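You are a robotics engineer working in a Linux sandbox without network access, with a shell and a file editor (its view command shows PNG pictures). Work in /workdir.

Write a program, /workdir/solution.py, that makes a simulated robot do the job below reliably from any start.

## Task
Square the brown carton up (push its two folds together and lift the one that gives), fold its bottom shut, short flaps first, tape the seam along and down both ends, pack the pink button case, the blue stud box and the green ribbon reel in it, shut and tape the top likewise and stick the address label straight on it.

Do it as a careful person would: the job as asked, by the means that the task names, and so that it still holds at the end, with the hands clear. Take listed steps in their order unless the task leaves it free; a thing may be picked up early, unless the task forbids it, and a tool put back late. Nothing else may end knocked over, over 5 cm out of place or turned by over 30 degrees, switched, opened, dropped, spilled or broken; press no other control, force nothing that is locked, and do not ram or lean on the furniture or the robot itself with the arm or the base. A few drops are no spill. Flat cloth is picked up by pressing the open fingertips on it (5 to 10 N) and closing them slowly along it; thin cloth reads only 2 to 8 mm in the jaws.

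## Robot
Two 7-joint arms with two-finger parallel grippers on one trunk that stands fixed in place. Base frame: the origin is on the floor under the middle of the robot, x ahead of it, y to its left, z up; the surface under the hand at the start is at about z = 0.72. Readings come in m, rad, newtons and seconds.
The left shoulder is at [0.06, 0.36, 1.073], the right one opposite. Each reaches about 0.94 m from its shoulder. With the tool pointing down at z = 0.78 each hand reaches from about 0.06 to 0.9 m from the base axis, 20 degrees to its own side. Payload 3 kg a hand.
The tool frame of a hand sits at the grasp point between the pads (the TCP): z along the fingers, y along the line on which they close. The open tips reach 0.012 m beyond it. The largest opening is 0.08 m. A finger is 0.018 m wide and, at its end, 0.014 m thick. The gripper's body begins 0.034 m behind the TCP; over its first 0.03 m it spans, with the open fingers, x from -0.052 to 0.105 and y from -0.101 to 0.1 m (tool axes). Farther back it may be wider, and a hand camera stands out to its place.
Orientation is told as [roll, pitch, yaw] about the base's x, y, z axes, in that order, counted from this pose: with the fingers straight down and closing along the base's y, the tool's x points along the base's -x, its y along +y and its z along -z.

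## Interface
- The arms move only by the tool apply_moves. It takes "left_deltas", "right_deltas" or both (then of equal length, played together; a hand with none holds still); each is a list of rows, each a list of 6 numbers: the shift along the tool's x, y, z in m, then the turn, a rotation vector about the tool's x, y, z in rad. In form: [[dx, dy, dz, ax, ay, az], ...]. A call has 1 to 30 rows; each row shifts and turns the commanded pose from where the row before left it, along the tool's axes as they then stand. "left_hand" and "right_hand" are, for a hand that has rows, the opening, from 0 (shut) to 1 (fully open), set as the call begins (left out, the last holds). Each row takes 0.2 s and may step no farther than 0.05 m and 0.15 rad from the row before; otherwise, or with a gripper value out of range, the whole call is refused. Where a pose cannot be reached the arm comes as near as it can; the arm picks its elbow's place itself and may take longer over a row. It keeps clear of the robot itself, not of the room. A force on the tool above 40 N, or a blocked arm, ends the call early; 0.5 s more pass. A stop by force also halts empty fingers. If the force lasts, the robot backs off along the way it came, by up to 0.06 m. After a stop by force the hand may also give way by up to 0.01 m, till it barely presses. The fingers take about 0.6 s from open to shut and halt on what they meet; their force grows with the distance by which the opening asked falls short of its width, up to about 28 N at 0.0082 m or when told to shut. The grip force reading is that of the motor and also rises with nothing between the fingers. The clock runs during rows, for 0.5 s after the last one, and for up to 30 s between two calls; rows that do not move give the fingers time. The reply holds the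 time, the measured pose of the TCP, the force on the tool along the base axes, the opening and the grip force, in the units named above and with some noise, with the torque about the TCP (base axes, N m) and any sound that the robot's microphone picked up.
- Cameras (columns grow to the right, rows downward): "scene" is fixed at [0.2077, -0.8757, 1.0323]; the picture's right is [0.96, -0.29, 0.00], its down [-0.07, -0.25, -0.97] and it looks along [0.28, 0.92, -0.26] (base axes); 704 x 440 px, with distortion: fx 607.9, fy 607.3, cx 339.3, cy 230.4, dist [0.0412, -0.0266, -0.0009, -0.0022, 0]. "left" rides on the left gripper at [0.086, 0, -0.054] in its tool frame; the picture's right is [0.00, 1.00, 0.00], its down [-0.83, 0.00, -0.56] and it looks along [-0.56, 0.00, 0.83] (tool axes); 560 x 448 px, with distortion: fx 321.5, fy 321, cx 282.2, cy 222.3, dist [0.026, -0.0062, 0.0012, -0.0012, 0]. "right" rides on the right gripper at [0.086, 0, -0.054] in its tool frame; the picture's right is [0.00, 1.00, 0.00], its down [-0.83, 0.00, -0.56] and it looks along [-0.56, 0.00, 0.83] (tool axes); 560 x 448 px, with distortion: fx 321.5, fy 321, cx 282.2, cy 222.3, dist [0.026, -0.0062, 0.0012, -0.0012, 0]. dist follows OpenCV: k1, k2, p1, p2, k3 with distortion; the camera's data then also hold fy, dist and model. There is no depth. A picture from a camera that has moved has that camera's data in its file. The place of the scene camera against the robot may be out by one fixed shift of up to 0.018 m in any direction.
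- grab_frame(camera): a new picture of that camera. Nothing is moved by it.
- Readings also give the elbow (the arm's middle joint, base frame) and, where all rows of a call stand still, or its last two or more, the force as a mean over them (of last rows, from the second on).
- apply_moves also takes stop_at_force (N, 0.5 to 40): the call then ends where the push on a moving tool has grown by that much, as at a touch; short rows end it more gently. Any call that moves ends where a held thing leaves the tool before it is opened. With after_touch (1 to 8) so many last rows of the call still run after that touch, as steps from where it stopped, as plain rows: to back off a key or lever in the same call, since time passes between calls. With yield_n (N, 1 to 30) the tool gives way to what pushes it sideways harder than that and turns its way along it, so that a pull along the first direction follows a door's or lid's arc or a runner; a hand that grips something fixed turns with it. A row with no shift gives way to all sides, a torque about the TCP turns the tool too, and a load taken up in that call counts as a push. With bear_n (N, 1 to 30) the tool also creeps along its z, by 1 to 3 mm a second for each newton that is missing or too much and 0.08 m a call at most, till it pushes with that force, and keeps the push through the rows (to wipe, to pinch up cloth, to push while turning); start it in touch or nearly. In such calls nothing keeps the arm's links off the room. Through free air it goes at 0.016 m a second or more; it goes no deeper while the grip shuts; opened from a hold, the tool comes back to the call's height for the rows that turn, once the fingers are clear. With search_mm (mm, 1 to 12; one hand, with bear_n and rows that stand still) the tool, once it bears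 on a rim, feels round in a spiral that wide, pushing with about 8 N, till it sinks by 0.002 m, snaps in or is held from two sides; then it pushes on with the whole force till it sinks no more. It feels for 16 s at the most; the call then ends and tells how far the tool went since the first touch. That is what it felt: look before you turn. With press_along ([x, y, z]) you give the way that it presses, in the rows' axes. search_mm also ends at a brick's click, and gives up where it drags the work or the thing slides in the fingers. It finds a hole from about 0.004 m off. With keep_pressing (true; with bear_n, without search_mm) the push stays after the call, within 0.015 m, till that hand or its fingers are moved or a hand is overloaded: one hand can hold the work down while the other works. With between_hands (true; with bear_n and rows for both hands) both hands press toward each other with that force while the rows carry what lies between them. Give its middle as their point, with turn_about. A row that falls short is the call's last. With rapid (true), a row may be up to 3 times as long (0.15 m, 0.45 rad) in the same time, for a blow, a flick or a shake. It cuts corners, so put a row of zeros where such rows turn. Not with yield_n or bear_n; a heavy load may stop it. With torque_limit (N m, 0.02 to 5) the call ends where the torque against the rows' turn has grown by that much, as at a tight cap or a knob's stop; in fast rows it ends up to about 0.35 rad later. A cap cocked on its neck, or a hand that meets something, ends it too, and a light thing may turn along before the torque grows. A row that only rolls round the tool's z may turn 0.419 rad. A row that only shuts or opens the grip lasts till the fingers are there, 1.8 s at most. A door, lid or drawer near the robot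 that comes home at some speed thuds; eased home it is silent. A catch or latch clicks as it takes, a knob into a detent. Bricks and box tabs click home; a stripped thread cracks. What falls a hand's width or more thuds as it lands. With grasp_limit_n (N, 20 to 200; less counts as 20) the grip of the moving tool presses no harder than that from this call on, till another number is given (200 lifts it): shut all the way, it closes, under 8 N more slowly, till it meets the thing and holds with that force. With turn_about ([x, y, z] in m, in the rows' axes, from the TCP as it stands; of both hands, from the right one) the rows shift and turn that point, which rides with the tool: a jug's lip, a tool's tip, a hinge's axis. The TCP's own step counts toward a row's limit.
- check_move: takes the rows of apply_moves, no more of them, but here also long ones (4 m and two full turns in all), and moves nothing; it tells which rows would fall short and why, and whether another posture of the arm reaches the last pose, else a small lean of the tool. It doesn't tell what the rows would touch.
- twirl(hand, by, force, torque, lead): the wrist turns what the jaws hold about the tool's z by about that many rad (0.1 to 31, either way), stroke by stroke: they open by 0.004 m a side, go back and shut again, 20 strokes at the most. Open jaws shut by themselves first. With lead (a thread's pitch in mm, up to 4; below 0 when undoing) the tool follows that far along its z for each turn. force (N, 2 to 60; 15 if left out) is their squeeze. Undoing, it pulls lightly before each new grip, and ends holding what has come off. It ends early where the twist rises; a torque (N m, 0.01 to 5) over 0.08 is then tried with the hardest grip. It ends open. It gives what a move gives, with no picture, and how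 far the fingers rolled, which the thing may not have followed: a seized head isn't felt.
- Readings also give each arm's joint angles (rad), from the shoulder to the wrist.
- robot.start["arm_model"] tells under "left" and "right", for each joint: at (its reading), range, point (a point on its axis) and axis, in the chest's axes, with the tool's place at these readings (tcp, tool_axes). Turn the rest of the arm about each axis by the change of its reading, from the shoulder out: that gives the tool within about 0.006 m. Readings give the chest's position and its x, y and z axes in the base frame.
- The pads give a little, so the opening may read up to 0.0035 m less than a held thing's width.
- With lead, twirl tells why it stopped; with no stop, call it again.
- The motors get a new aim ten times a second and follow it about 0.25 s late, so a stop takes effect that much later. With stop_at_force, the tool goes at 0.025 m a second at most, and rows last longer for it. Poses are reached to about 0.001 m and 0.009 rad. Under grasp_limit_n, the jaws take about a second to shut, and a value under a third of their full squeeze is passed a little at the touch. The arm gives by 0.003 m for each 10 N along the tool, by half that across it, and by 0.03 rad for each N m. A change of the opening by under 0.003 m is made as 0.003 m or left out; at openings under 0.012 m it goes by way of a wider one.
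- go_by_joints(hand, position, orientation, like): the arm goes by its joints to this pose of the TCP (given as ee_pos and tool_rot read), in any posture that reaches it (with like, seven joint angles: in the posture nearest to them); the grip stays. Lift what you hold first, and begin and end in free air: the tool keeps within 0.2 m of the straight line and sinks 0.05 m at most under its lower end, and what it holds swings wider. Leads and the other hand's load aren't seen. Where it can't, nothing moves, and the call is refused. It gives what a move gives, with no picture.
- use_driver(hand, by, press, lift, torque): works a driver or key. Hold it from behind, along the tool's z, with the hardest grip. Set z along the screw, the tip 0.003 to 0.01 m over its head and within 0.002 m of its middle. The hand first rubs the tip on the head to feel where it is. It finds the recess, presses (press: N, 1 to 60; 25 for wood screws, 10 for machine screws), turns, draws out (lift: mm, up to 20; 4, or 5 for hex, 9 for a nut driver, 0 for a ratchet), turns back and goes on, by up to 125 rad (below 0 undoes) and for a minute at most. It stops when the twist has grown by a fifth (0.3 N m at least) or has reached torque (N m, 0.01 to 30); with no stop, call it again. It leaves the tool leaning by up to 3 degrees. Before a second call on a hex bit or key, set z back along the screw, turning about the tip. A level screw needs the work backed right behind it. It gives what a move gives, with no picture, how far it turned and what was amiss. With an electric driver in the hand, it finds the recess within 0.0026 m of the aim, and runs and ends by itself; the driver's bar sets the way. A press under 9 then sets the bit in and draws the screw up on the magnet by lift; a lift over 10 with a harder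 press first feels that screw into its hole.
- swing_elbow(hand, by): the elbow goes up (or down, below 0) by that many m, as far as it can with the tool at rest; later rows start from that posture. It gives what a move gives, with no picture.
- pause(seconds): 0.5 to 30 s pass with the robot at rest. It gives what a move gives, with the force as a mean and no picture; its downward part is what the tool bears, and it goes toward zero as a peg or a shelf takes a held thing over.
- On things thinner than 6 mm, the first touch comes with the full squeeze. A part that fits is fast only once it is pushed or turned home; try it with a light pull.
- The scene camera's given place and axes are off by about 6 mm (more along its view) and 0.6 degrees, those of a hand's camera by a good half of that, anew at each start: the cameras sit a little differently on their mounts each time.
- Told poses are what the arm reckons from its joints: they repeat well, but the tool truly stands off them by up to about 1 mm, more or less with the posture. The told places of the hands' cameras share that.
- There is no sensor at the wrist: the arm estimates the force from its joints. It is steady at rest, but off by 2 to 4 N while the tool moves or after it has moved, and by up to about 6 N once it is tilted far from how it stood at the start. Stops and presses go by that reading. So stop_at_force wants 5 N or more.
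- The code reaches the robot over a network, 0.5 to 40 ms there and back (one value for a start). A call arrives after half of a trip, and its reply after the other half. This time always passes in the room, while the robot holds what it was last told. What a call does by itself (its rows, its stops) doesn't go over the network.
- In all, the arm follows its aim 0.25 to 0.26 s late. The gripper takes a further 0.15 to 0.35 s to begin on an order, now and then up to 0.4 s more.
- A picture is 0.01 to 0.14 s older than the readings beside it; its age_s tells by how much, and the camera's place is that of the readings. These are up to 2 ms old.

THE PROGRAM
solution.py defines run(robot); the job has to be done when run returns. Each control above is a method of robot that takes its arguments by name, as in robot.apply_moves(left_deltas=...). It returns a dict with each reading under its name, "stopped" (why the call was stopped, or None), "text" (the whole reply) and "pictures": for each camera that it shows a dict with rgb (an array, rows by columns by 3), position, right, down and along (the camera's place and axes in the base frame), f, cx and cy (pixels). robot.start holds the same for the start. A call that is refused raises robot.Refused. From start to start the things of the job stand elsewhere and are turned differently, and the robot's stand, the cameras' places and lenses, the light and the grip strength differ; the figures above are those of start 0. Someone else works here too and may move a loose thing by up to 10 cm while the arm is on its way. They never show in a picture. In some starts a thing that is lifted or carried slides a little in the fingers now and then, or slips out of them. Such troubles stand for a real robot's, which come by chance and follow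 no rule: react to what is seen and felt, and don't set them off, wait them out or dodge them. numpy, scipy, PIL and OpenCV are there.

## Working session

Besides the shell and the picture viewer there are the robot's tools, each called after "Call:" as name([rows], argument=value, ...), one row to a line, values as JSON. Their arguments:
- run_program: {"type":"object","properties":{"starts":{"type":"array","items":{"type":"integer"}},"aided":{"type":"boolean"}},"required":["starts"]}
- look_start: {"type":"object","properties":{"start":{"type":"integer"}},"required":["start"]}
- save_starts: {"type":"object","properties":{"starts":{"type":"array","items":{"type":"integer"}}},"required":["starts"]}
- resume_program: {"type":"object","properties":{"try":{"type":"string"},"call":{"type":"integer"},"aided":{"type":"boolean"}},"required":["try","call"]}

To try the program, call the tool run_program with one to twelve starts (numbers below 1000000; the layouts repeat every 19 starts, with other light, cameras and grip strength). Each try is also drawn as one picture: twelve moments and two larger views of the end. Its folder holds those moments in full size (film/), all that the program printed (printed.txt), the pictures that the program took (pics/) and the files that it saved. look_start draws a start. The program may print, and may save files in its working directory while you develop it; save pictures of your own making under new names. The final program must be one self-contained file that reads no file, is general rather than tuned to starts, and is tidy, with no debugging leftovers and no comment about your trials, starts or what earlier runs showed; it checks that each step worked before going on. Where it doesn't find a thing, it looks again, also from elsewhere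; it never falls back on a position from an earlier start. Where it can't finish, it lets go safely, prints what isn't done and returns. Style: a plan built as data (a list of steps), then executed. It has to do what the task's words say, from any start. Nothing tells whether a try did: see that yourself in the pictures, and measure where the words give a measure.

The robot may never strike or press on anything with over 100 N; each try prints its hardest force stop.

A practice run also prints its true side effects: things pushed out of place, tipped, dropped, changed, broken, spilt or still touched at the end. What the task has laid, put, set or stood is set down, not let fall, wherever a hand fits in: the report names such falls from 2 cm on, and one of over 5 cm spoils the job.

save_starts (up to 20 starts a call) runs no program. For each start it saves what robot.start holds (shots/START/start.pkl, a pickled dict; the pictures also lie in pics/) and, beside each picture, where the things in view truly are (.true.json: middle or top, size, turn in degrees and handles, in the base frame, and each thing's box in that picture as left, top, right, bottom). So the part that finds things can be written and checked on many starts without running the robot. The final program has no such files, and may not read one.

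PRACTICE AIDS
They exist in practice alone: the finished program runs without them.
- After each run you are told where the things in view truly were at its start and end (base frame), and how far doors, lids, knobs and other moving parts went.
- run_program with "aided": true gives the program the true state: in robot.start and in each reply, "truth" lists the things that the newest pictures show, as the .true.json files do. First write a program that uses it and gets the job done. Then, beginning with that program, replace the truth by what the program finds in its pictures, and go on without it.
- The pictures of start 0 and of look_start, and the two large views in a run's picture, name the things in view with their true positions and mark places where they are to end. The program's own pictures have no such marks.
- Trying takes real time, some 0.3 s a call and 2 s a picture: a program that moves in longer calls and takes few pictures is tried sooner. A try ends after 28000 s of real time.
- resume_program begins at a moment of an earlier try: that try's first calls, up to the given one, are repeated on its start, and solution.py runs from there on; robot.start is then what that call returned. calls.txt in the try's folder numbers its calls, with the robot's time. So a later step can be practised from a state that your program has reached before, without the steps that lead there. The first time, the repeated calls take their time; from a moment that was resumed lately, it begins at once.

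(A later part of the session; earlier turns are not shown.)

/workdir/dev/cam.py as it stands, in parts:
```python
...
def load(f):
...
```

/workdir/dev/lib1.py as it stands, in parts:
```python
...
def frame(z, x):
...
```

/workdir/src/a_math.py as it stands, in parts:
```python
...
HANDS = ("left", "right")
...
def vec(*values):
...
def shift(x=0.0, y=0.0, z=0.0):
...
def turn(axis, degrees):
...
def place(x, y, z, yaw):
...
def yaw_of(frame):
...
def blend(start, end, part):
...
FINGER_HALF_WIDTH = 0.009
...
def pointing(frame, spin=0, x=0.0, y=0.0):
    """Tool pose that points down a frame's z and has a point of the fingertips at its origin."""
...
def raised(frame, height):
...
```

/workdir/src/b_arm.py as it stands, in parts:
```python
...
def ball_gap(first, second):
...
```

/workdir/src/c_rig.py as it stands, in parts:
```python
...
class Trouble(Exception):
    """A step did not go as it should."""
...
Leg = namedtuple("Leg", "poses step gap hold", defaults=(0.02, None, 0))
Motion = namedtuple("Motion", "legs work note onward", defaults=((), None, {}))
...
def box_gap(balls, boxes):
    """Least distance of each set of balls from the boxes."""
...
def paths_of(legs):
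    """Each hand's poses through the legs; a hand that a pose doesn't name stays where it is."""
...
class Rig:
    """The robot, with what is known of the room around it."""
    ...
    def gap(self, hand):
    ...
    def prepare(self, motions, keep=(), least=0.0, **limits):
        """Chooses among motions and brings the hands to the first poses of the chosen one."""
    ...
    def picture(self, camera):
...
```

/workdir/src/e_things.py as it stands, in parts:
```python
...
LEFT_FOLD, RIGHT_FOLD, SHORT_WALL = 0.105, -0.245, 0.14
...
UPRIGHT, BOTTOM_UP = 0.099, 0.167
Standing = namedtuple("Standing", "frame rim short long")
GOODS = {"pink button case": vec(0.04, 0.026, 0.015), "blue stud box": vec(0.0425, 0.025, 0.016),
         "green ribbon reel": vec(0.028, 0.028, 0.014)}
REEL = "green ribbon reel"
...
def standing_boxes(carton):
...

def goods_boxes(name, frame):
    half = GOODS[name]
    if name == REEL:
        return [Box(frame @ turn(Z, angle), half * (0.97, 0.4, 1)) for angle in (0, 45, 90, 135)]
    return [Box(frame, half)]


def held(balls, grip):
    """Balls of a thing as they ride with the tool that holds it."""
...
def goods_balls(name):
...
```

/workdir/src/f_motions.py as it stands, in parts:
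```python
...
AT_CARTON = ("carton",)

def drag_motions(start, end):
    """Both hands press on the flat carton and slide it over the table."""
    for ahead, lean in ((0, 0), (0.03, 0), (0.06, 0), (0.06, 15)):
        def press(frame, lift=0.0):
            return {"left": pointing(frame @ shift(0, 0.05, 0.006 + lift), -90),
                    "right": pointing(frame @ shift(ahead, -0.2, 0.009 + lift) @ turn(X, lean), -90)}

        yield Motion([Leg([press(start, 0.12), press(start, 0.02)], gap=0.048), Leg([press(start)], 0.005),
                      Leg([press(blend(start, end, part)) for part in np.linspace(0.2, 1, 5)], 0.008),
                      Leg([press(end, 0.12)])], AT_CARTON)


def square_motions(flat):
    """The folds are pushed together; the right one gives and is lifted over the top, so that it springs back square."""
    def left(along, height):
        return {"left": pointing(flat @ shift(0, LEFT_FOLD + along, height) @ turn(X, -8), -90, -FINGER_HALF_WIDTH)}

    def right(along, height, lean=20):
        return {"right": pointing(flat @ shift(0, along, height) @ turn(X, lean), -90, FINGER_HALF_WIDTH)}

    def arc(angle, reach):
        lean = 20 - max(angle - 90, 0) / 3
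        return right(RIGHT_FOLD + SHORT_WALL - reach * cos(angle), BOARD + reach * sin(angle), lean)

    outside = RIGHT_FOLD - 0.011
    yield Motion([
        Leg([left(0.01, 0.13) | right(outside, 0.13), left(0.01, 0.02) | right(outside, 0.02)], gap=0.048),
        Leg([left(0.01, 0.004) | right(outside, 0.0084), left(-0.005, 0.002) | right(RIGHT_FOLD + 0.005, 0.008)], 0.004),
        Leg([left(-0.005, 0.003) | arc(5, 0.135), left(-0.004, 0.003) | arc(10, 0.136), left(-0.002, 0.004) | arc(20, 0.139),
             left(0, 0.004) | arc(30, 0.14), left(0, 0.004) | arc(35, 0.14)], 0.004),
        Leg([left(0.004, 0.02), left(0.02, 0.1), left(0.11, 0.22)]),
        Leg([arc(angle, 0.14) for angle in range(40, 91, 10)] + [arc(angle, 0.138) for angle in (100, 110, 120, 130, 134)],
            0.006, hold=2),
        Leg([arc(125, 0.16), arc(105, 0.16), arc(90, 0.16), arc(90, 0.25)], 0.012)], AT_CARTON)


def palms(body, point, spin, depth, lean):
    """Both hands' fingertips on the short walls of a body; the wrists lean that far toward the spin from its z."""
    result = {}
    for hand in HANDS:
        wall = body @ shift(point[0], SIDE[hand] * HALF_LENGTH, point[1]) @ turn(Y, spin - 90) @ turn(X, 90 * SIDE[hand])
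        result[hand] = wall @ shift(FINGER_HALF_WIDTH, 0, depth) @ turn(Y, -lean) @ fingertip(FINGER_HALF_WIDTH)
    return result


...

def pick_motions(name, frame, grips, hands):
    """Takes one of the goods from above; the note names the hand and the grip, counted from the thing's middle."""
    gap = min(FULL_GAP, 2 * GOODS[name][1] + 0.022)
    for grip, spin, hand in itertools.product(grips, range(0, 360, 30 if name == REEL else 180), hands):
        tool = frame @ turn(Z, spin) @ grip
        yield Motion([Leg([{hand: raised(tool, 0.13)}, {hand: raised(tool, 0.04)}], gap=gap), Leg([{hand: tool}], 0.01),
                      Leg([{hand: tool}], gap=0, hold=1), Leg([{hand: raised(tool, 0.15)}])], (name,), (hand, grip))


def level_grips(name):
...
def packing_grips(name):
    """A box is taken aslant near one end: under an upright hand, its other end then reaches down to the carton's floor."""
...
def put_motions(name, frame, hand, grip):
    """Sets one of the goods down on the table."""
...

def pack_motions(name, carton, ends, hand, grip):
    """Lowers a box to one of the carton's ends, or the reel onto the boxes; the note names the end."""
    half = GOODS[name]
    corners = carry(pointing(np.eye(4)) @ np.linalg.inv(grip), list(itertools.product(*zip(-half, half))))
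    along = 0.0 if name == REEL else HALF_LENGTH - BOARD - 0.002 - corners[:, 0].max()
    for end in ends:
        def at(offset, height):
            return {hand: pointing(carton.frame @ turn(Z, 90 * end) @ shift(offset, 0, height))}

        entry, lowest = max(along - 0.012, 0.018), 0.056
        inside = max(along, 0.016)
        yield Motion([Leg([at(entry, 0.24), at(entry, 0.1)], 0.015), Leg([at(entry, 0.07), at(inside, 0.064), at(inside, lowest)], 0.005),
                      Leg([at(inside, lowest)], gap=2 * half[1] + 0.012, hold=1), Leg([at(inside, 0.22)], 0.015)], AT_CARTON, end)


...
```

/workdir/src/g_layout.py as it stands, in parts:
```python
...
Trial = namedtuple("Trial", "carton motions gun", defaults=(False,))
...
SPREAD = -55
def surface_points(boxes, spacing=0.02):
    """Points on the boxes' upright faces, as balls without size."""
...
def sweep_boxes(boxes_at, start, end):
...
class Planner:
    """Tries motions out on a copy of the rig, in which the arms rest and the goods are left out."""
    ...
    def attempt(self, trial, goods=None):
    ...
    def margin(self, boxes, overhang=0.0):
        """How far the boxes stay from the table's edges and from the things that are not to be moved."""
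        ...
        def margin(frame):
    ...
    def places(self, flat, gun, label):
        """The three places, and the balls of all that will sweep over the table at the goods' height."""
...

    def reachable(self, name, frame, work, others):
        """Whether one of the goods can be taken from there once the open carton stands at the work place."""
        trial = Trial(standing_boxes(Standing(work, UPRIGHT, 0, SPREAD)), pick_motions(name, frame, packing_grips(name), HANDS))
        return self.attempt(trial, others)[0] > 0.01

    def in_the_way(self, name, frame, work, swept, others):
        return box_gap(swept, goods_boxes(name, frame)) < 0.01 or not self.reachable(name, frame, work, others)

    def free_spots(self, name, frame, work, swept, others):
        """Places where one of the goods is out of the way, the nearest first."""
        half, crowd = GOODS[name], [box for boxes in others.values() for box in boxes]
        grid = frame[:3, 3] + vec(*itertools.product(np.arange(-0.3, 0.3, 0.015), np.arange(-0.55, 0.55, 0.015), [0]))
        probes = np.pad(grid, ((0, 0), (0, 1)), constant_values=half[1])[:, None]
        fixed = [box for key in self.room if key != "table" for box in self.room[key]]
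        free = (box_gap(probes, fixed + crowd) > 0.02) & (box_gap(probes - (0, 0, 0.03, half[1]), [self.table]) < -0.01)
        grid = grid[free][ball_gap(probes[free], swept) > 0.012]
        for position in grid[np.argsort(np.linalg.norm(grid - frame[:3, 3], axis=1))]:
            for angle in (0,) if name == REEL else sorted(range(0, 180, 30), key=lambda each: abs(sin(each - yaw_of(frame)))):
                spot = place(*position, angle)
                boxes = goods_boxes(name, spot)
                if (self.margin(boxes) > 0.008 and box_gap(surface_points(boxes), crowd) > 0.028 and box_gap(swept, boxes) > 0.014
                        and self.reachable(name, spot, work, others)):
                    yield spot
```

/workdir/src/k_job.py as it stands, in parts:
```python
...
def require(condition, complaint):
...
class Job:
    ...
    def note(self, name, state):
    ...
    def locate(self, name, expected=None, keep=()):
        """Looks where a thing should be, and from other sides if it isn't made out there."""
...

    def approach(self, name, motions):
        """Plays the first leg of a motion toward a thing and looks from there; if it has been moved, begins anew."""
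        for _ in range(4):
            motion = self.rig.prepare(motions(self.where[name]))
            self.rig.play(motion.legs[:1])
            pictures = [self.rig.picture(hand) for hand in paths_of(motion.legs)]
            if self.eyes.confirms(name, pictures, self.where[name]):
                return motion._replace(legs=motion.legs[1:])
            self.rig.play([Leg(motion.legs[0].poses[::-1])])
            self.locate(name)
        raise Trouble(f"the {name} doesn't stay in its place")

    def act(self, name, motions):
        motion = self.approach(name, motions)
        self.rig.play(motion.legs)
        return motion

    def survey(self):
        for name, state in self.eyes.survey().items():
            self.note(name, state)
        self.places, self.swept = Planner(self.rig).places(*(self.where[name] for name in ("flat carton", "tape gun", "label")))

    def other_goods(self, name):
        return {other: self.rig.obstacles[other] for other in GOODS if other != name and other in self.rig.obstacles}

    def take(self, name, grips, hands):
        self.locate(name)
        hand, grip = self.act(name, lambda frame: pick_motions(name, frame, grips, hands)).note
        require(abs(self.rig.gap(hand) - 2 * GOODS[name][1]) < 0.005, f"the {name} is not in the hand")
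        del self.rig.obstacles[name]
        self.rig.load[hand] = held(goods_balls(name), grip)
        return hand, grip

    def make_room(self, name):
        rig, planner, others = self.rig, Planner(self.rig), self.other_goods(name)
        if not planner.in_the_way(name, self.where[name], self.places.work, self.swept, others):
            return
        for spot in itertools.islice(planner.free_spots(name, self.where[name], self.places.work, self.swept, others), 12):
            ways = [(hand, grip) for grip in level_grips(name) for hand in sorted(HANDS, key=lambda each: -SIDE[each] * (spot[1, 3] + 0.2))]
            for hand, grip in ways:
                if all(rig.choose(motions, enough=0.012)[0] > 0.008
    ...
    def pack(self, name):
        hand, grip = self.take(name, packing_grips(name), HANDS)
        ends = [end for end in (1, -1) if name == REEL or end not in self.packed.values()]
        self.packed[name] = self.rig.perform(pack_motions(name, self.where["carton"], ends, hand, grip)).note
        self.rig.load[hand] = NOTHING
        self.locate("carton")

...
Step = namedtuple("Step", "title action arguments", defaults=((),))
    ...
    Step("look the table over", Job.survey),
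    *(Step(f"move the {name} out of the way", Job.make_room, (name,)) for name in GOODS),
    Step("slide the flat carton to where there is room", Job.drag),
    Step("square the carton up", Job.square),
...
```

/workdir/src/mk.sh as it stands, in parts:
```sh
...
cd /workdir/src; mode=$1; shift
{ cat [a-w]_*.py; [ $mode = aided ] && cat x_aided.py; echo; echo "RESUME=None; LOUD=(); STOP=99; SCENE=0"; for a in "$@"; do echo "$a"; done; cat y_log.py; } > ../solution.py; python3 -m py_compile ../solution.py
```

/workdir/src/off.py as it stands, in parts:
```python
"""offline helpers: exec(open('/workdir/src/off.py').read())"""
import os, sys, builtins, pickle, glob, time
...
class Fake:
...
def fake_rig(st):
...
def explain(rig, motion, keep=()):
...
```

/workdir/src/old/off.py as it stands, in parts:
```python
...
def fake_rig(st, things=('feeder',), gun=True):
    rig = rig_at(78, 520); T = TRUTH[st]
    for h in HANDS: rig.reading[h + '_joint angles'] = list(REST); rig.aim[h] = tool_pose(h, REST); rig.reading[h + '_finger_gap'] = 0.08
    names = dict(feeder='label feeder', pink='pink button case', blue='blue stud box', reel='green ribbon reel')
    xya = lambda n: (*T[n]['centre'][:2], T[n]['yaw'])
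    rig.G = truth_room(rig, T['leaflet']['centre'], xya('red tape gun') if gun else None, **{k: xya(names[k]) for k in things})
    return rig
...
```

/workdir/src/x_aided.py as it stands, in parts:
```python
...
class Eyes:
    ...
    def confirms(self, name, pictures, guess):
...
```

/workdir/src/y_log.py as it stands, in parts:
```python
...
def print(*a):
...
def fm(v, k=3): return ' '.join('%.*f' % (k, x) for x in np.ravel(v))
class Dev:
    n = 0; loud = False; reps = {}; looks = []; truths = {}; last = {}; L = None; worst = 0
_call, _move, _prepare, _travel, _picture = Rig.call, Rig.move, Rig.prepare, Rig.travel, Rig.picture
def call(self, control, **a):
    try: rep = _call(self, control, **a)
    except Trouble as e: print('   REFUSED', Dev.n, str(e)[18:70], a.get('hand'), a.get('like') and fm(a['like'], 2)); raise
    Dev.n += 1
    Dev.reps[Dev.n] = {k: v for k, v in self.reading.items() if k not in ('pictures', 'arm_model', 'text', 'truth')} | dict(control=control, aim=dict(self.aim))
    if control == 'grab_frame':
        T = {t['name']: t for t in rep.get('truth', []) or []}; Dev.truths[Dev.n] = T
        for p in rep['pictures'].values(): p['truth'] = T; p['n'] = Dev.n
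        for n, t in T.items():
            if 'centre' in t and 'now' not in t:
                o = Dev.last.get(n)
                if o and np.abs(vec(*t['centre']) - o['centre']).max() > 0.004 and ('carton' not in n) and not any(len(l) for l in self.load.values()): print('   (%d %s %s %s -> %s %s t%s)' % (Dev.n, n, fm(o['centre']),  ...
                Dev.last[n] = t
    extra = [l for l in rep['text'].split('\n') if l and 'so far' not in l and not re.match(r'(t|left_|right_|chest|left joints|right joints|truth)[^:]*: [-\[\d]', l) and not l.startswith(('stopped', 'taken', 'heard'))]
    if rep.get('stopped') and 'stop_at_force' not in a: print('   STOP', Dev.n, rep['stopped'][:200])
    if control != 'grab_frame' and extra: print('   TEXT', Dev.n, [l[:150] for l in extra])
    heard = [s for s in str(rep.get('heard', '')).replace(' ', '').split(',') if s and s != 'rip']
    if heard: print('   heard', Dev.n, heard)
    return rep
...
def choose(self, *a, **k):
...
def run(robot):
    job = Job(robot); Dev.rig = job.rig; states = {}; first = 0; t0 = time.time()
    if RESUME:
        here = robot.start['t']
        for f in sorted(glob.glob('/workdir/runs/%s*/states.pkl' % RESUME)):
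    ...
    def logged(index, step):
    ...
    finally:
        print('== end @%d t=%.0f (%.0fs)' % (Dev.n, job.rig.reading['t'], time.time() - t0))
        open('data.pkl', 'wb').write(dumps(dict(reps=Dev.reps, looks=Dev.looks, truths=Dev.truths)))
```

```bash
cd /workdir/src; python3 - <<'E'
s=open('f_motions.py').read()
s=s.replace('''    def left(along, height):
        return {"left": pointing(flat @ shift(0, LEFT_FOLD + along, height) @ turn(X, -8), -90, -FINGER_HALF_WIDTH)}
''','''    def left(along, height, lean=8):
        return {"left": pointing(flat @ shift(0, LEFT_FOLD + along, height) @ turn(X, -lean), -90, -FINGER_HALF_WIDTH)}
''')
s=s.replace('''             left(0, 0.004) | arc(30, 0.14), left(0, 0.004) | arc(35, 0.14)], 0.004),
        Leg([left(0.004, 0.02), left(0.02, 0.1), left(0.11, 0.22)]),
        Leg([arc(angle, 0.14) for angle in range(40, 91, 10)] + [arc(angle, 0.138) for angle in (100, 110, 120, 130, 134)],
            0.006, hold=2),''','''             left(0, 0.004) | arc(30, 0.14), left(-0.001, 0.009, 22) | arc(40, 0.14)], 0.004),
        Leg([left(along, 0.009, 22) | arc(angle, reach) for along, angle, reach in (
            (0.002, 50, 0.14), (0.002, 60, 0.14), (0.002, 70, 0.139), (0.006, 76, 0.138), (0.014, 82, 0.1375), (0.026, 90, 0.1375))], 0.006),
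        Leg([left(0.035, 0.1, 22), left(0.11, 0.22)]),
        Leg([arc(angle, 0.138) for angle in (100, 110, 120, 130, 134)], 0.006, hold=2),''')
open('f_motions.py','w').write(s)
s=open('y_log.py').read()
s=s.replace("    try: rep = _call(self, control, **a)\n","    t0 = time.time()\n    try: rep = _call(self, control, **a); Dev.spent[control] = Dev.spent.get(control, 0) + time.time() - t0\n")
s=s.replace("worst = 0","spent = {}")
s=s.replace("print('== end @%d t=%.0f (%.0fs)' % (Dev.n, job.rig.reading['t'], time.time() - t0))","print('== end @%d t=%.0f (%.0fs) cpu %.0f' % (Dev.n, job.rig.reading['t'], time.time() - t0, time.process_time()), {k: round(v) for k, v in Dev.spent.items()})")
s=s.replace("('carton' not in n)","('carton' not in n) and n != 'rubber pad'")
open('y_log.py','w').write(s)
E
cat >> off.py <<'E'
class _U(pickle.Unpickler):
    def persistent_load(self, i): return None if i[0] == 'rig' else globals()[i[0]](*i[1])
import io
def loads(b): return _U(io.BytesIO(b)).load()
def data(run): return loads(open(glob.glob('/workdir/runs/%s/data.pkl' % run)[0], 'rb').read())
def job_at(run, n):
    s = loads(pickle.load(open(glob.glob('/workdir/runs/%s/states.pkl' % run)[0], 'rb'))[n][1])
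    job = Job.__new__(Job); job.rig = Rig(Fake(data(run)['reps'][n])); vars(job).update(s['job']); vars(job.rig).update(s['rig']); return job
E
cat > /tmp/t2.py <<'E'
exec(open('/workdir/src/off.py').read())
for run,n,name in (('082_start1',27,'blue stud box'),('082_start11',26,'pink button case')):
    job=job_at(run,n); rig=job.rig; self=job; planner, others = Planner(self.rig), self.other_goods(name)
    for spot in itertools.islice(planner.free_spots(name, self.where[name], self.places.work, self.swept, others), 2):
        print(fm(spot[:2,3]),yaw_of(spot))
        for grip in level_grips(name):
            for hand in HANDS:
                for motions in (pick_motions(name, self.where[name], [grip], [hand]), put_motions(name, spot, hand, grip)):
                    r,_,m=rig.choose(motions, enough=0.012); print('  ',hand,'%.3f'%r,explain(rig,m))
E
export OMP_NUM_THREADS=1; time python3 /tmp/t2.py
```

```text
0.498 0.112 0.0
   left -0.014 -14 l:feeder b41 @56%; 38 l:pink button case b53 @56%
   left 0.021 21 l:feeder b49 @56%; 38 l:pink button case b54 @56%
   right -0.014 -14 r:feeder b41 @56%; 38 r:pink button case b53 @50%
   right 0.021 21 r:feeder b49 @56%; 38 r:pink button case b54 @56%
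   left -0.002 -2 l:feeder b41 @50%; 15 l:pink button case b53 @56%
   left 0.008 7 l:pink button case b54 @56%; 37 l:table b53 @56%
   right -0.002 -2 r:feeder b41 @56%; 15 r:pink button case b53 @50%
   right 0.008 7 r:pink button case b54 @50%; 37 r:table b53 @50%
   left -0.002 -2 l:feeder b35 @56%; 36 l:pink button case b41 @56%
   left 0.015 15 l:feeder b53 @56%; 42 l:carton b59 @56%
   right -0.002 -2 r:feeder b35 @56%; 36 r:pink button case b41 @56%
   right 0.015 15 r:feeder b53 @56%; 42 r:carton b59 @50%
0.483 0.127 119.99999999999999
   left -0.014 -14 l:feeder b41 @56%; 38 l:pink button case b53 @56%
   left -0.002 -2 l:feeder b35 @56%; 45 l:pink button case b41 @50%
   right -0.014 -14 r:feeder b41 @56%; 38 r:pink button case b53 @50%
   right -0.002 -2 r:feeder b35 @56%; 45 r:pink button case b41 @56%
   left -0.002 -2 l:feeder b41 @50%; 15 l:pink button case b53 @56%
   left 0.011 10 l:feeder b41 @50%; 23 l:pink button case b53 @56%
   right -0.002 -2 r:feeder b41 @56%; 15 r:pink button case b53 @50%
   right 0.011 10 r:feeder b41 @56%; 23 r:pink button case b53 @50%
   left -0.002 -2 l:feeder b35 @56%; 36 l:pink button case b41 @56%
   left 0.011 10 l:feeder b35 @56%; 33 l:pink button case b41 @50%
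   right -0.002 -2 r:feeder b35 @56%; 36 r:pink button case b41 @56%
   right 0.011 10 r:feeder b35 @56%; 33 r:pink button case b41 @56%
0.589 0.081 0.0
   left -0.004 -4 l:blue stud box b59 @56%; 4 l:carton b56 @56%
   left -0.002 -2 l:feeder b49 @56%; 33 l:blue stud box b53 @50%
   right -0.004 -4 r:blue stud box b59 @56%; 4 r:carton b56 @50%
   right -0.002 -2 r:feeder b49 @56%; 33 r:blue stud box b53 @56%
   left -0.005 -5 l:blue stud box b59 @56%; 4 l:carton b56 @56%
   left 0.004 4 l:blue stud box b53 @56%; 18 l:feeder b49 @56%
   right -0.005 -5 r:blue stud box b59 @56%; 4 r:carton b56 @50%
   right 0.004 4 r:blue stud box b53 @56%; 18 r:feeder b49 @56%
   left -0.005 -5 l:blue stud box b59 @56%; 3 l:carton b56 @56%
   left 0.013 12 l:feeder b53 @56%; 27 l:blue stud box b47 @50%
   right -0.005 -5 r:blue stud box b59 @56%; 3 r:carton b56 @50%
   right 0.013 12 r:feeder b53 @56%; 27 r:blue stud box b47 @50%
0.589 0.081 150.0
   left -0.004 -4 l:blue stud box b59 @56%; 4 l:carton b56 @56%
   left -0.011 -10 l:feeder b35 @56%; 37 l:green ribbon reel b54 @56%
   right -0.004 -4 r:blue stud box b59 @56%; 4 r:carton b56 @50%
   right -0.011 -10 r:feeder b35 @56%; 37 r:green ribbon reel b54 @50%
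   left -0.005 -5 l:blue stud box b59 @56%; 4 l:carton b56 @56%
   left 0.004 4 l:feeder b41 @56%; 8 l:blue stud box b53 @56%
   right -0.005 -5 r:blue stud box b59 @56%; 4 r:carton b56 @50%
   right 0.004 4 r:feeder b41 @56%; 8 r:blue stud box b53 @50%
   left -0.005 -5 l:blue stud box b59 @56%; 3 l:carton b56 @56%
   left 0.004 4 l:feeder b35 @56%; 28 l:blue stud box b49 @50%
   right -0.005 -5 r:blue stud box b59 @56%; 3 r:carton b56 @50%
   right 0.004 4 r:feeder b35 @56%; 28 r:blue stud box b49 @50%
real	0m4.658s
user	0m4.445s
sys	0m0.116s
```

```bash
cd /workdir/src; python3 - <<'E'
s=open('f_motions.py').read()
a=s.index('def pick_motions'); b=s.index('def pack_motions')
s=s[:a]+'''def spins(name):
    return range(0, 360, 30 if name == REEL else 180)


def take_legs(name, hand, tool, play):
    return [Leg([{hand: raised(tool, 0.13)}, {hand: raised(tool, 0.035)}], gap=2 * GOODS[name][1] + 2 * play),
            Leg([{hand: tool}], 0.008), Leg([{hand: tool}], gap=0, hold=1)]


def pick_motions(name, frame):
    """Takes one of the goods for packing; the note names the hand and the grip, counted from the thing's middle.

    A box is taken aslant near one end: under an upright hand, its other end then reaches down to the carton's floor.
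    """
    half = GOODS[name]
    grips = [pointing(shift(0.014 - half[0], 0, half[2] - 0.014) @ turn(Y, -pitch)) for pitch in (24, 12, 0)]
    if name == REEL:
        grips = [pointing(shift(z=half[2] - 0.016) @ turn(Y, pitch)) for pitch in (0, 15, -15)]
    for grip, play, spin, hand in itertools.product(grips, (0.01, 0.005), spins(name), HANDS):
        tool = frame @ turn(Z, spin) @ grip
        yield Motion(take_legs(name, hand, tool, play) + [Leg([{hand: raised(tool, 0.15)}])], (name,), (hand, grip))


def transfer_motions(name, start, end, lift):
    """Carries one of the goods to another place on the table, no higher than the lift."""
    offsets = (0,) if name == REEL else (0, -0.024)
    for pitch, offset, play, spin, hand in itertools.product((0, 20, -20, 35), offsets, (0.01, 0.005), spins(name), HANDS):
        grip = turn(Z, spin) @ pointing(shift(offset, 0, GOODS[name][2] - 0.018) @ turn(Y, -pitch))
        first, last = start @ grip, raised(end @ grip, 0.001)
        way = [{hand: raised(blend(start, end, part) @ grip, lift)} for part in np.linspace(0, 1, 5)]
        yield Motion(take_legs(name, hand, first, play) + [
            Leg(way + [{hand: raised(last, 0.012)}]), Leg([{hand: last}], 0.005),
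            Leg([{hand: last}], gap=2 * GOODS[name][1] + 0.012, hold=1), Leg([{hand: raised(last, 0.13)}])], (name,), hand)


def slide_motions(name, start, end):
    """Presses the fingertips on one of the goods and slides it, where they find no room beside it."""
    for spin, hand in itertools.product(range(0, 360, 45), HANDS):
        def at(part, height):
            return {hand: pointing(blend(start, end, part) @ shift(z=GOODS[name][2] + height), spin)}

        yield Motion([Leg([at(0, 0.12), at(0, 0.02)], gap=0.02), Leg([at(0, -0.002)], 0.005),
                      Leg([at(part, -0.002) for part in np.linspace(0.25, 1, 4)], 0.008), Leg([at(1, 0.12)])], (name,))


'''+s[b:]
open('f_motions.py','w').write(s)

s=open('g_layout.py').read()
a=s.index('    def reachable')
s=s[:a]+'''    def reachable(self, name, frame, work, others):
        """Whether one of the goods can be taken from there once the open carton stands at the work place."""
        return self.attempt(Trial(standing_boxes(Standing(work, UPRIGHT, 0, SPREAD)), pick_motions(name, frame)), others)[0] > 0.009

    def in_the_way(self, name, frame, work, swept, others):
        return box_gap(swept, goods_boxes(name, frame)) < 0.01 or not self.reachable(name, frame, work, others)

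    def free_spots(self, name, frame, work, swept, others):
        """Places where one of the goods is out of the way, the nearest first."""
        half, crowd = GOODS[name], [box for boxes in others.values() for box in boxes]
        grid = frame[:3, 3] + vec(*itertools.product(np.arange(-0.3, 0.3, 0.015), np.arange(-0.55, 0.55, 0.015), [0]))
        probes = np.pad(grid, ((0, 0), (0, 1)), constant_values=half[1])[:, None]
        fixed = [box for key in self.room if key != "table" for box in self.room[key]]
        free = (box_gap(probes, fixed + crowd) > 0.02) & (box_gap(probes - (0, 0, 0.03, half[1]), [self.table]) < -0.01)
        grid = grid[free][ball_gap(probes[free], swept) > 0.012]
        for position in grid[np.argsort(np.linalg.norm(grid - frame[:3, 3], axis=1))]:
            for angle in (0,) if name == REEL else (0, 30, -30, 60, -60, 90):
                spot = place(*position, yaw_of(frame) + angle)
                boxes = goods_boxes(name, spot)
                if (self.margin(boxes) > 0.014 and box_gap(surface_points(boxes), crowd) > 0.036 and box_gap(swept, boxes) > 0.018
                        and self.reachable(name, spot, work, others)):
                    yield spot
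                    break
'''
open('g_layout.py','w').write(s)
s=open('e_things.py').read()
s=s.replace('''def goods_boxes(name, frame):
    half = GOODS[name]
''','''def goods_boxes(name, frame):
    """A little smaller than the thing, since a hand may pass close by it."""
    half = GOODS[name] - (0.004, 0.004, 0)
''')
open('e_things.py','w').write(s)

s=open('k_job.py').read()
a=s.index('    def approach'); b=s.index('    def drag')
s=s[:a]+'''    def approach(self, name, motions):
        """Plays the first leg of a motion toward a thing and looks from there; if it is not as thought, begins anew."""
        for _ in range(4):
            motion = self.rig.prepare(motions(self.where[name]))
            self.rig.play(motion.legs[:1])
            pictures = [self.rig.picture(hand) for hand in paths_of(motion.legs)]
            if self.eyes.confirms(name, pictures, self.where[name]):
                return motion._replace(legs=motion.legs[1:])
            self.rig.play([Leg(motion.legs[0].poses[::-1])])
            self.locate(name)
        raise Trouble(f"the {name} doesn't stay in its place")

    def act(self, name, motions):
        motion = self.approach(name, motions)
        self.rig.play(motion.legs)
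        return motion

    def survey(self):
        for name, state in self.eyes.survey().items():
            self.note(name, state)
        self.places, self.swept = Planner(self.rig).places(*(self.where[name] for name in ("flat carton", "tape gun", "label")))

    def surroundings(self, name):
        """The arguments by which the planner judges the place of one of the goods."""
        others = {other: self.rig.obstacles[other] for other in GOODS if other != name and other in self.rig.obstacles}
        return name, self.where[name], self.places.work, self.swept, others

    def shifts(self, name, start, end):
        """The ways to bring one of the goods to another place: carried just over what lies between, or slid."""
        way = surface_points(sweep_boxes(lambda frame: goods_boxes(name, frame), start, end), 0.01)
        free = [lift for lift in (0, 0.025, 0.05, 0.1) if box_gap(way + (0, 0, lift, 0), self.rig.boxes((name, "table"))) > 0.012]
        if free:
            yield from transfer_motions(name, start, end, max(free[0], 0.025))
        if 0 in free:
            yield from slide_motions(name, start, end)

    def better_spot(self, name):
        for spot in itertools.islice(Planner(self.rig).free_spots(*self.surroundings(name)), 12):
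            if self.rig.choose(self.shifts(name, self.where[name], spot), enough=0.012)[0] > 0.008:
                return spot
        return None

    def make_room(self):
        """Moves those of the goods that are in the way, in an order in which that can be done."""
        for _ in range(2 * len(GOODS)):
            names = [name for name in GOODS if Planner(self.rig).in_the_way(*self.surroundings(name))]
            if not names:
                return
            name, spot = next(((name, spot) for name in names if (spot := self.better_spot(name)) is not None), (names[0], None))
            require(spot is not None, f"there is no other place for the {name}")
            hand = self.act(name, lambda frame: self.shifts(name, frame, spot)).note
            self.note(name, spot)

'''+s[b:]
s=s.replace('''        hand, grip = self.take(name, packing_grips(name), HANDS)
''','''        hand, grip = self.act(name, lambda frame: pick_motions(name, frame)).note
        require(abs(self.rig.gap(hand) - 2 * GOODS[name][1]) < 0.005, f"the {name} is not in the hand")
        del self.rig.obstacles[name]
        self.rig.load[hand] = held(goods_balls(name), grip)
''')
s=s.replace('''    *(Step(f"move the {name} out of the way", Job.make_room, (name,)) for name in GOODS),
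''','''    Step("move the goods out of the way", Job.make_room),
''')
open('k_job.py','w').write(s)
E
cat > /tmp/t.py <<'E'
exec(open('/workdir/src/off.py').read())
for st in (range(int(sys.argv[1]),19,2) if len(sys.argv)<3 else map(int,sys.argv[1:])):
    rig=fake_rig(st); L=np.array(rig.L[:2]); t=time.time(); P=Planner(rig); rooms=[]
    def bp(c,m,tr,f=P.best_place):
        fr,sw=f(c,m,tr); rooms.append(min(m(fr),*(P.attempt(x)[0] for x in tr(fr)))); return fr,sw
    P.best_place=bp
    try: pl,swept=P.places(rig.F['flat'],rig.F['gun'],rig.F['label'])
    except Trouble as e: print(st,e,rooms); continue
    t1=time.time()-t; out=[]
    job=Job.__new__(Job); job.rig=rig; job.where={}; job.places,job.swept=pl,swept
    for n in GOODS: job.note(n,rig.F[n])
    job.note('flat carton',rig.F['flat'])
    def act(name,motions):
        r,_,m=rig.choose(motions(job.where[name])); e=list(m.legs[-1].poses[-1].values())[0]
        out.append('%s %s->%s %s %d'%(name[:4],fm(job.where[name][:2,3]-L,2),fm(e[:2,3]-L,2),m.note or 'slide',1000*r)); return m
    job.act=act
    try: job.make_room()
    except Trouble as e: out.append(str(e))
    print(st,fm(L,2),'%.0fs %.0fs'%(t1,time.time()-t),'|',' | '.join('%s %d'%(fm(f[:2,3]-L,2),round(yaw_of(f))) for f in pl),'' if pl.flat is rig.F['flat'] else 'drag',fm(vec(*rooms)*1000,0),out,flush=True)
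E
export OMP_NUM_THREADS=1; (timeout 560 python3 /tmp/t.py 0 > /tmp/a.txt & timeout 560 python3 /tmp/t.py 1 > /tmp/b.txt; wait); sort -n /tmp/a.txt /tmp/b.txt
```

```text
0 0.74 -0.21 10s 48s | -0.37 0.13 10 | -0.34 0.03 -16 | -0.30 0.03 0 drag 23 16 18 ['pink -0.44 0.31->-0.44 -0.21 right 24', 'there is no other place for the green ribbon reel']
1 0.79 -0.16 6s 19s | -0.40 0.11 3 | -0.38 0.02 -19 | -0.34 0.02 0 drag 20 23 18 ['pink -0.42 0.33->-0.30 0.37 left 16', 'blue -0.31 0.27->-0.17 0.18 slide 14', 'gree -0.19 0.06->-0.15 0.05 left 22']
2 0.73 -0.22 25s 79s | -0.35 0.17 3 | -0.33 0.06 -16 | -0.31 0.06 0 drag 20 19 12 ['pink -0.38 0.35->-0.46 -0.18 left 9', 'there is no other place for the blue stud box']
3 0.74 -0.26 8s 29s | -0.37 0.13 3 | -0.34 0.03 -16 | -0.30 0.03 0 drag 21 18 18 ['pink -0.40 0.29->-0.18 -0.16 right 19', 'blue -0.30 0.30->-0.27 0.34 slide 33', 'gree -0.15 0.15->-0.15 0.18 left 17']
4 0.79 -0.16 8s 14s | -0.40 0.11 3 | -0.38 0.00 -19 | -0.34 0.00 0 drag 20 21 18 ['pink -0.42 0.35->-0.18 -0.06 right 28']
5 0.74 -0.31 6s 10s | -0.37 0.12 3 | -0.34 0.04 -16 | -0.30 0.04 0 drag 21 20 18 ['pink -0.36 0.29->-0.45 0.34 left 23', 'blue -0.26 0.28->-0.24 0.31 slide 10', 'gree -0.19 0.14->-0.17 0.16 left 23']
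6 0.74 -0.16 7s 43s | -0.37 0.09 3 | -0.34 0.00 -16 | -0.30 0.00 0 drag 21 16 18 ['pink -0.42 0.32->-0.45 0.35 left 19', 'blue -0.33 0.27->-0.29 0.30 slide 10', 'there is no other place for the green ribbon reel']
7 0.84 -0.20 12s 39s | -0.38 0.14 3 | -0.36 0.03 -27 | -0.32 0.03 0 drag 20 19 18 ['pink -0.43 0.33->-0.28 0.36 left 20', 'gree -0.15 0.17->-0.16 0.17 left 15', 'there is no other place for the blue stud box']
8 0.74 -0.11 10s 29s | -0.37 0.09 3 | -0.34 -0.02 -16 | -0.30 -0.02 0 drag 19 17 18 ['pink -0.44 0.26->-0.29 0.34 left 21', 'blue -0.31 0.25->-0.17 0.11 left 22', 'gree -0.17 0.01->-0.17 -0.12 left 25']
9 0.83 -0.26 10s 14s | -0.38 0.15 3 | -0.36 0.07 -24 | -0.32 0.07 0 drag 23 27 18 ['pink -0.39 0.29->-0.20 0.23 left 16', 'blue -0.24 0.32->-0.25 0.30 left 17', 'gree -0.36 0.40->-0.31 0.36 left 28']
10 0.79 -0.31 36s 45s | -0.38 0.13 3 | -0.38 0.05 -19 | -0.34 0.05 0 drag 18 18 12 ['pink -0.40 0.34->-0.19 0.01 right 23', 'blue -0.27 0.32->-0.27 0.35 slide 14', 'gree -0.19 0.12->-0.17 0.12 left 23']
11 0.84 -0.21 11s 20s | -0.37 0.12 3 | -0.36 0.04 -27 | -0.32 0.04 0 drag 20 21 18 ['blue -0.37 0.30->-0.31 0.35 slide 27', 'pink -0.36 0.23->-0.18 0.05 right 13']
12 0.84 -0.26 27s 29s | -0.37 0.12 3 | -0.36 -0.01 -32 | -0.32 -0.01 0 drag 16 22 18 ['pink -0.42 0.30->-0.45 0.34 left 38']
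13 0.84 -0.26 17s 22s | -0.37 0.12 3 | -0.36 0.03 -32 | -0.32 0.03 0 drag 17 17 18 ['pink -0.43 0.25->-0.45 -0.22 right 24', 'blue -0.33 0.29->-0.32 0.32 left 26']
14 0.74 -0.21 11s 36s | -0.37 0.13 10 | -0.34 0.03 -16 | -0.30 0.03 0 drag 23 16 18 ['pink -0.39 0.36->-0.16 -0.19 right 9', 'gree -0.15 0.07->-0.16 0.13 left 19', 'there is no other place for the blue stud box']
15 0.74 -0.31 31s 43s | -0.37 0.16 3 | -0.34 0.05 -16 | -0.32 0.05 4 drag 23 17 11 ['pink -0.42 0.29->-0.18 -0.04 right 24', 'blue -0.30 0.30->-0.05 0.36 left 9', 'gree -0.17 0.10->-0.15 0.15 left 20']
16 0.74 -0.16 6s 9s | -0.37 0.09 3 | -0.34 0.01 -16 | -0.30 0.01 0 drag 22 21 16 ['pink -0.43 0.27->-0.45 0.32 left 26', 'blue -0.33 0.28->-0.30 0.30 left 33']
17 0.74 -0.21 26s 31s | -0.33 0.17 17 | -0.34 0.04 -16 | -0.30 0.04 0 drag 23 18 14 ['pink -0.44 0.32->-0.27 0.37 left 22', 'blue -0.32 0.27->-0.17 -0.17 right 12', 'gree -0.17 0.08->-0.15 0.13 left 20']
18 0.75 -0.24 14s 24s | -0.39 0.09 3 | -0.35 0.00 -16 | -0.31 -0.02 -4 drag 19 15 18 ['pink -0.38 0.24->-0.17 -0.16 right 12', 'blue -0.30 0.30->-0.31 0.32 slide 9', 'gree -0.20 0.14->-0.18 0.16 left 22']
```

```bash
cd /workdir/src; python3 - <<'E'
s=open('f_motions.py').read()
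a=s.index('    outside = RIGHT_FOLD - 0.011'); b=s.index('def palms')
s=s[:a]+'''    outside = RIGHT_FOLD - 0.011
    yield Motion([
        Leg([left(0.01, 0.13) | right(outside, 0.13), left(0.01, 0.02) | right(outside, 0.02)], gap=0.048),
        Leg([left(0.01, 0.004) | right(outside, 0.0084), left(-0.005, 0.002) | right(RIGHT_FOLD + 0.005, 0.008)], 0.004),
        Leg([left(-0.005, 0.003) | arc(5, 0.135), left(-0.004, 0.003) | arc(10, 0.136), left(-0.002, 0.004) | arc(20, 0.139),
             left(0, 0.004) | arc(30, 0.14)], 0.004),
        Leg([left(0, 0.004) | arc(42, 0.14), left(0, 0.006, 10) | arc(55, 0.1395), left(-0.007, 0.021, 16) | arc(65, 0.139),
             left(-0.006, 0.035, 22) | arc(75, 0.138), left(0.009, 0.036, 22) | arc(82, 0.1375),
             left(0.026, 0.04, 22) | arc(90, 0.1375)], 0.006),
        Leg([left(0.035, 0.1, 22), left(0.11, 0.22)]),
        Leg([arc(angle, 0.138) for angle in (100, 110, 120, 130, 134)], 0.006, hold=2),
        Leg([arc(125, 0.16), arc(105, 0.16), arc(90, 0.16), arc(90, 0.25)], 0.012)], AT_CARTON)


'''+s[b:]
open('f_motions.py','w').write(s)
E
export OMP_NUM_THREADS=1; (timeout 560 python3 /tmp/t.py 0 > /tmp/a.txt & timeout 560 python3 /tmp/t.py 1 > /tmp/b.txt; wait); sort -n /tmp/a.txt /tmp/b.txt | cut -d'|' -f1,4
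```

```text
0 0.74 -0.21 10s 43s | -0.30 0.03 0 drag 23 16 18 ['there is no other place for the green ribbon reel']
1 0.79 -0.16 6s 13s | -0.34 0.02 0 drag 20 23 19 ['blue -0.31 0.27->-0.31 0.29 slide 35', 'gree -0.19 0.06->-0.15 0.05 left 27']
2 0.73 -0.22 21s 64s | -0.31 0.06 0 drag 20 19 12 ['there is no other place for the blue stud box']
3 0.74 -0.26 7s 15s | -0.30 0.03 0 drag 21 18 19 ['pink -0.40 0.29->-0.45 0.33 left 21', 'blue -0.30 0.30->-0.28 0.31 slide 33', 'gree -0.15 0.15->-0.15 0.18 left 17']
4 0.79 -0.16 7s 7s | -0.34 0.00 0 drag 20 21 20 []
5 0.74 -0.31 5s 9s | -0.30 0.04 0 drag 21 20 19 ['pink -0.36 0.29->-0.43 0.33 left 23', 'blue -0.26 0.28->-0.24 0.29 slide 9', 'gree -0.19 0.14->-0.17 0.16 left 23']
6 0.74 -0.16 5s 32s | -0.30 0.00 0 drag 21 16 30 ['blue -0.33 0.27->-0.30 0.27 slide 13', 'there is no other place for the green ribbon reel']
7 0.84 -0.20 11s 16s | -0.32 0.03 0 drag 20 19 25 ['blue -0.33 0.27->-0.30 0.32 slide 14', 'gree -0.15 0.17->-0.16 0.17 left 15']
8 0.74 -0.11 8s 17s | -0.30 -0.02 0 drag 19 17 18 ['pink -0.44 0.26->-0.44 0.30 left 25', 'blue -0.31 0.25->-0.33 0.29 left 24', 'gree -0.17 0.01->-0.17 0.09 left 40']
9 0.83 -0.26 8s 11s | -0.32 0.07 0 drag 23 27 18 ['pink -0.39 0.29->-0.20 0.23 left 16', 'blue -0.24 0.32->-0.24 0.32 slide 19']
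10 0.79 -0.31 27s 30s | -0.34 0.05 0 drag 18 18 12 ['blue -0.27 0.32->-0.27 0.32 slide 8', 'gree -0.19 0.12->-0.17 0.12 left 25']
11 0.84 -0.21 9s 17s | -0.32 0.04 0 drag 20 21 20 ['blue -0.37 0.30->-0.33 0.34 slide 26', 'pink -0.36 0.23->-0.43 0.32 slide 27']
12 0.84 -0.26 21s 22s | -0.32 -0.01 0 drag 16 22 18 ['pink -0.42 0.30->-0.45 0.33 left 38']
13 0.84 -0.26 15s 19s | -0.32 0.03 0 drag 17 17 20 ['pink -0.43 0.25->-0.45 0.32 left 28', 'blue -0.33 0.29->-0.32 0.29 left 25']
14 0.74 -0.21 9s 15s | -0.30 0.03 0 drag 23 16 18 ['blue -0.27 0.27->-0.28 0.33 slide 8', 'gree -0.15 0.07->-0.16 0.13 left 19']
15 0.74 -0.31 24s 31s | -0.32 0.05 4 drag 23 17 11 ['pink -0.42 0.29->-0.45 0.35 left 22', 'blue -0.30 0.30->-0.05 0.36 left 9', 'gree -0.17 0.10->-0.15 0.15 left 20']
16 0.74 -0.16 5s 5s | -0.30 0.01 0 drag 22 21 16 []
17 0.74 -0.21 20s 23s | -0.30 0.04 0 drag 23 18 14 ['pink -0.44 0.32->-0.44 0.33 left 26', 'blue -0.32 0.27->-0.33 0.36 left 22', 'gree -0.17 0.08->-0.15 0.13 left 20']
18 0.75 -0.24 11s 17s | -0.31 -0.02 -4 drag 19 15 19 ['pink -0.38 0.24->-0.44 0.27 left 21', 'blue -0.30 0.30->-0.31 0.31 slide 9', 'gree -0.20 0.14->-0.18 0.16 left 22']
```

```bash
cd /workdir/src; cat > /tmp/t2.py <<'E'
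exec(open('/workdir/src/off.py').read())
for st,name in ((0,REEL),(6,REEL),(2,'blue stud box')):
    rig=fake_rig(st); L=np.array(rig.L[:2]); P=Planner(rig)
    job=Job.__new__(Job); job.rig=rig; job.where={}; job.places,job.swept=P.places(rig.F['flat'],rig.F['gun'],rig.F['label'])
    for n in GOODS: job.note(n,rig.F[n])
    job.note('flat carton',rig.F['flat']); s=job.surroundings(name)
    print(st,fm(rig.F[name][:2,3]-L),'label',fm(rig.F['label'][:2,3]-L),round(yaw_of(rig.F['label'])),'swept gap %.3f'%box_gap(job.swept, goods_boxes(name, s[1])),'reach',P.reachable(name,s[1],s[2],s[4]))
    r,m=P.attempt(Trial(standing_boxes(Standing(s[2], UPRIGHT, 0, SPREAD)), pick_motions(name, s[1])), s[4]); print(r,explain(P.rig,m))
    for spot in itertools.islice(P.free_spots(*s), 4):
        ms=list(job.shifts(name, job.where[name], spot)); r,_,m=rig.choose(ms,enough=0.012)
        print('   ',fm(spot[:2,3]-L),len(ms),'%.3f'%r,explain(rig,m))
E
export OMP_NUM_THREADS=1; time python3 /tmp/t2.py
```

```text
0 -0.136 0.170 label -0.186 0.305 0 swept gap 0.037 reach False
0.003949465792550046 3 r:carton b27 @58%; 9 r:leaflet b58 @58%
    -0.151 0.130 208 0.007 6 l:carton b58 @68%; 7 l:leaflet b56 @40%
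    -0.016 0.295 192 -0.009 -9 l:feeder b54 @26%; 8 l:leaflet b58 @29%
    -0.031 0.310 192 -0.005 -4 l:leaflet b34 @61%; 14 l:feeder b35 @76%
    -0.046 0.325 192 -0.003 -3 l:leaflet b41 @29%; -3 l:feeder b35 @76%
6 -0.136 0.170 label -0.180 0.317 -13 swept gap 0.036 reach False
0.004846847086454369 4 l:feeder b54 @52%; 9 l:leaflet b58 @58%
    -0.151 0.190 208 0.008 7 l:leaflet b56 @40%; 13 l:carton b58 @68%
    -0.151 0.130 208 0.004 3 l:carton b56 @68%; 4 l:feeder b54 @36%
    -0.031 0.310 192 -0.005 -4 l:leaflet b34 @61%; 21 l:feeder b53 @79%
    -0.001 0.295 192 -0.009 -9 l:feeder b53 @79%; 2 l:leaflet b35 @79%
2 -0.270 0.289 label -0.179 0.326 -4 swept gap -0.014 reach False
-0.011999979689717354 -11 l:feeder b35 @58%; -9 l:carton b54 @52%
    -0.030 0.294 64 -0.017 -16 l:feeder b40 @26%; -4 l:leaflet b41 @89%
    -0.030 0.279 64 -0.017 -16 l:feeder b40 @26%; -6 l:leaflet b41 @92%
    -0.030 0.309 64 -0.016 -15 l:feeder b35 @29%; -3 l:leaflet b35 @79%
    -0.030 0.324 64 -0.016 -15 l:feeder b35 @29%; 14 l:leaflet b53 @79%
real	1m10.732s
user	1m10.424s
sys	0m0.236s
```

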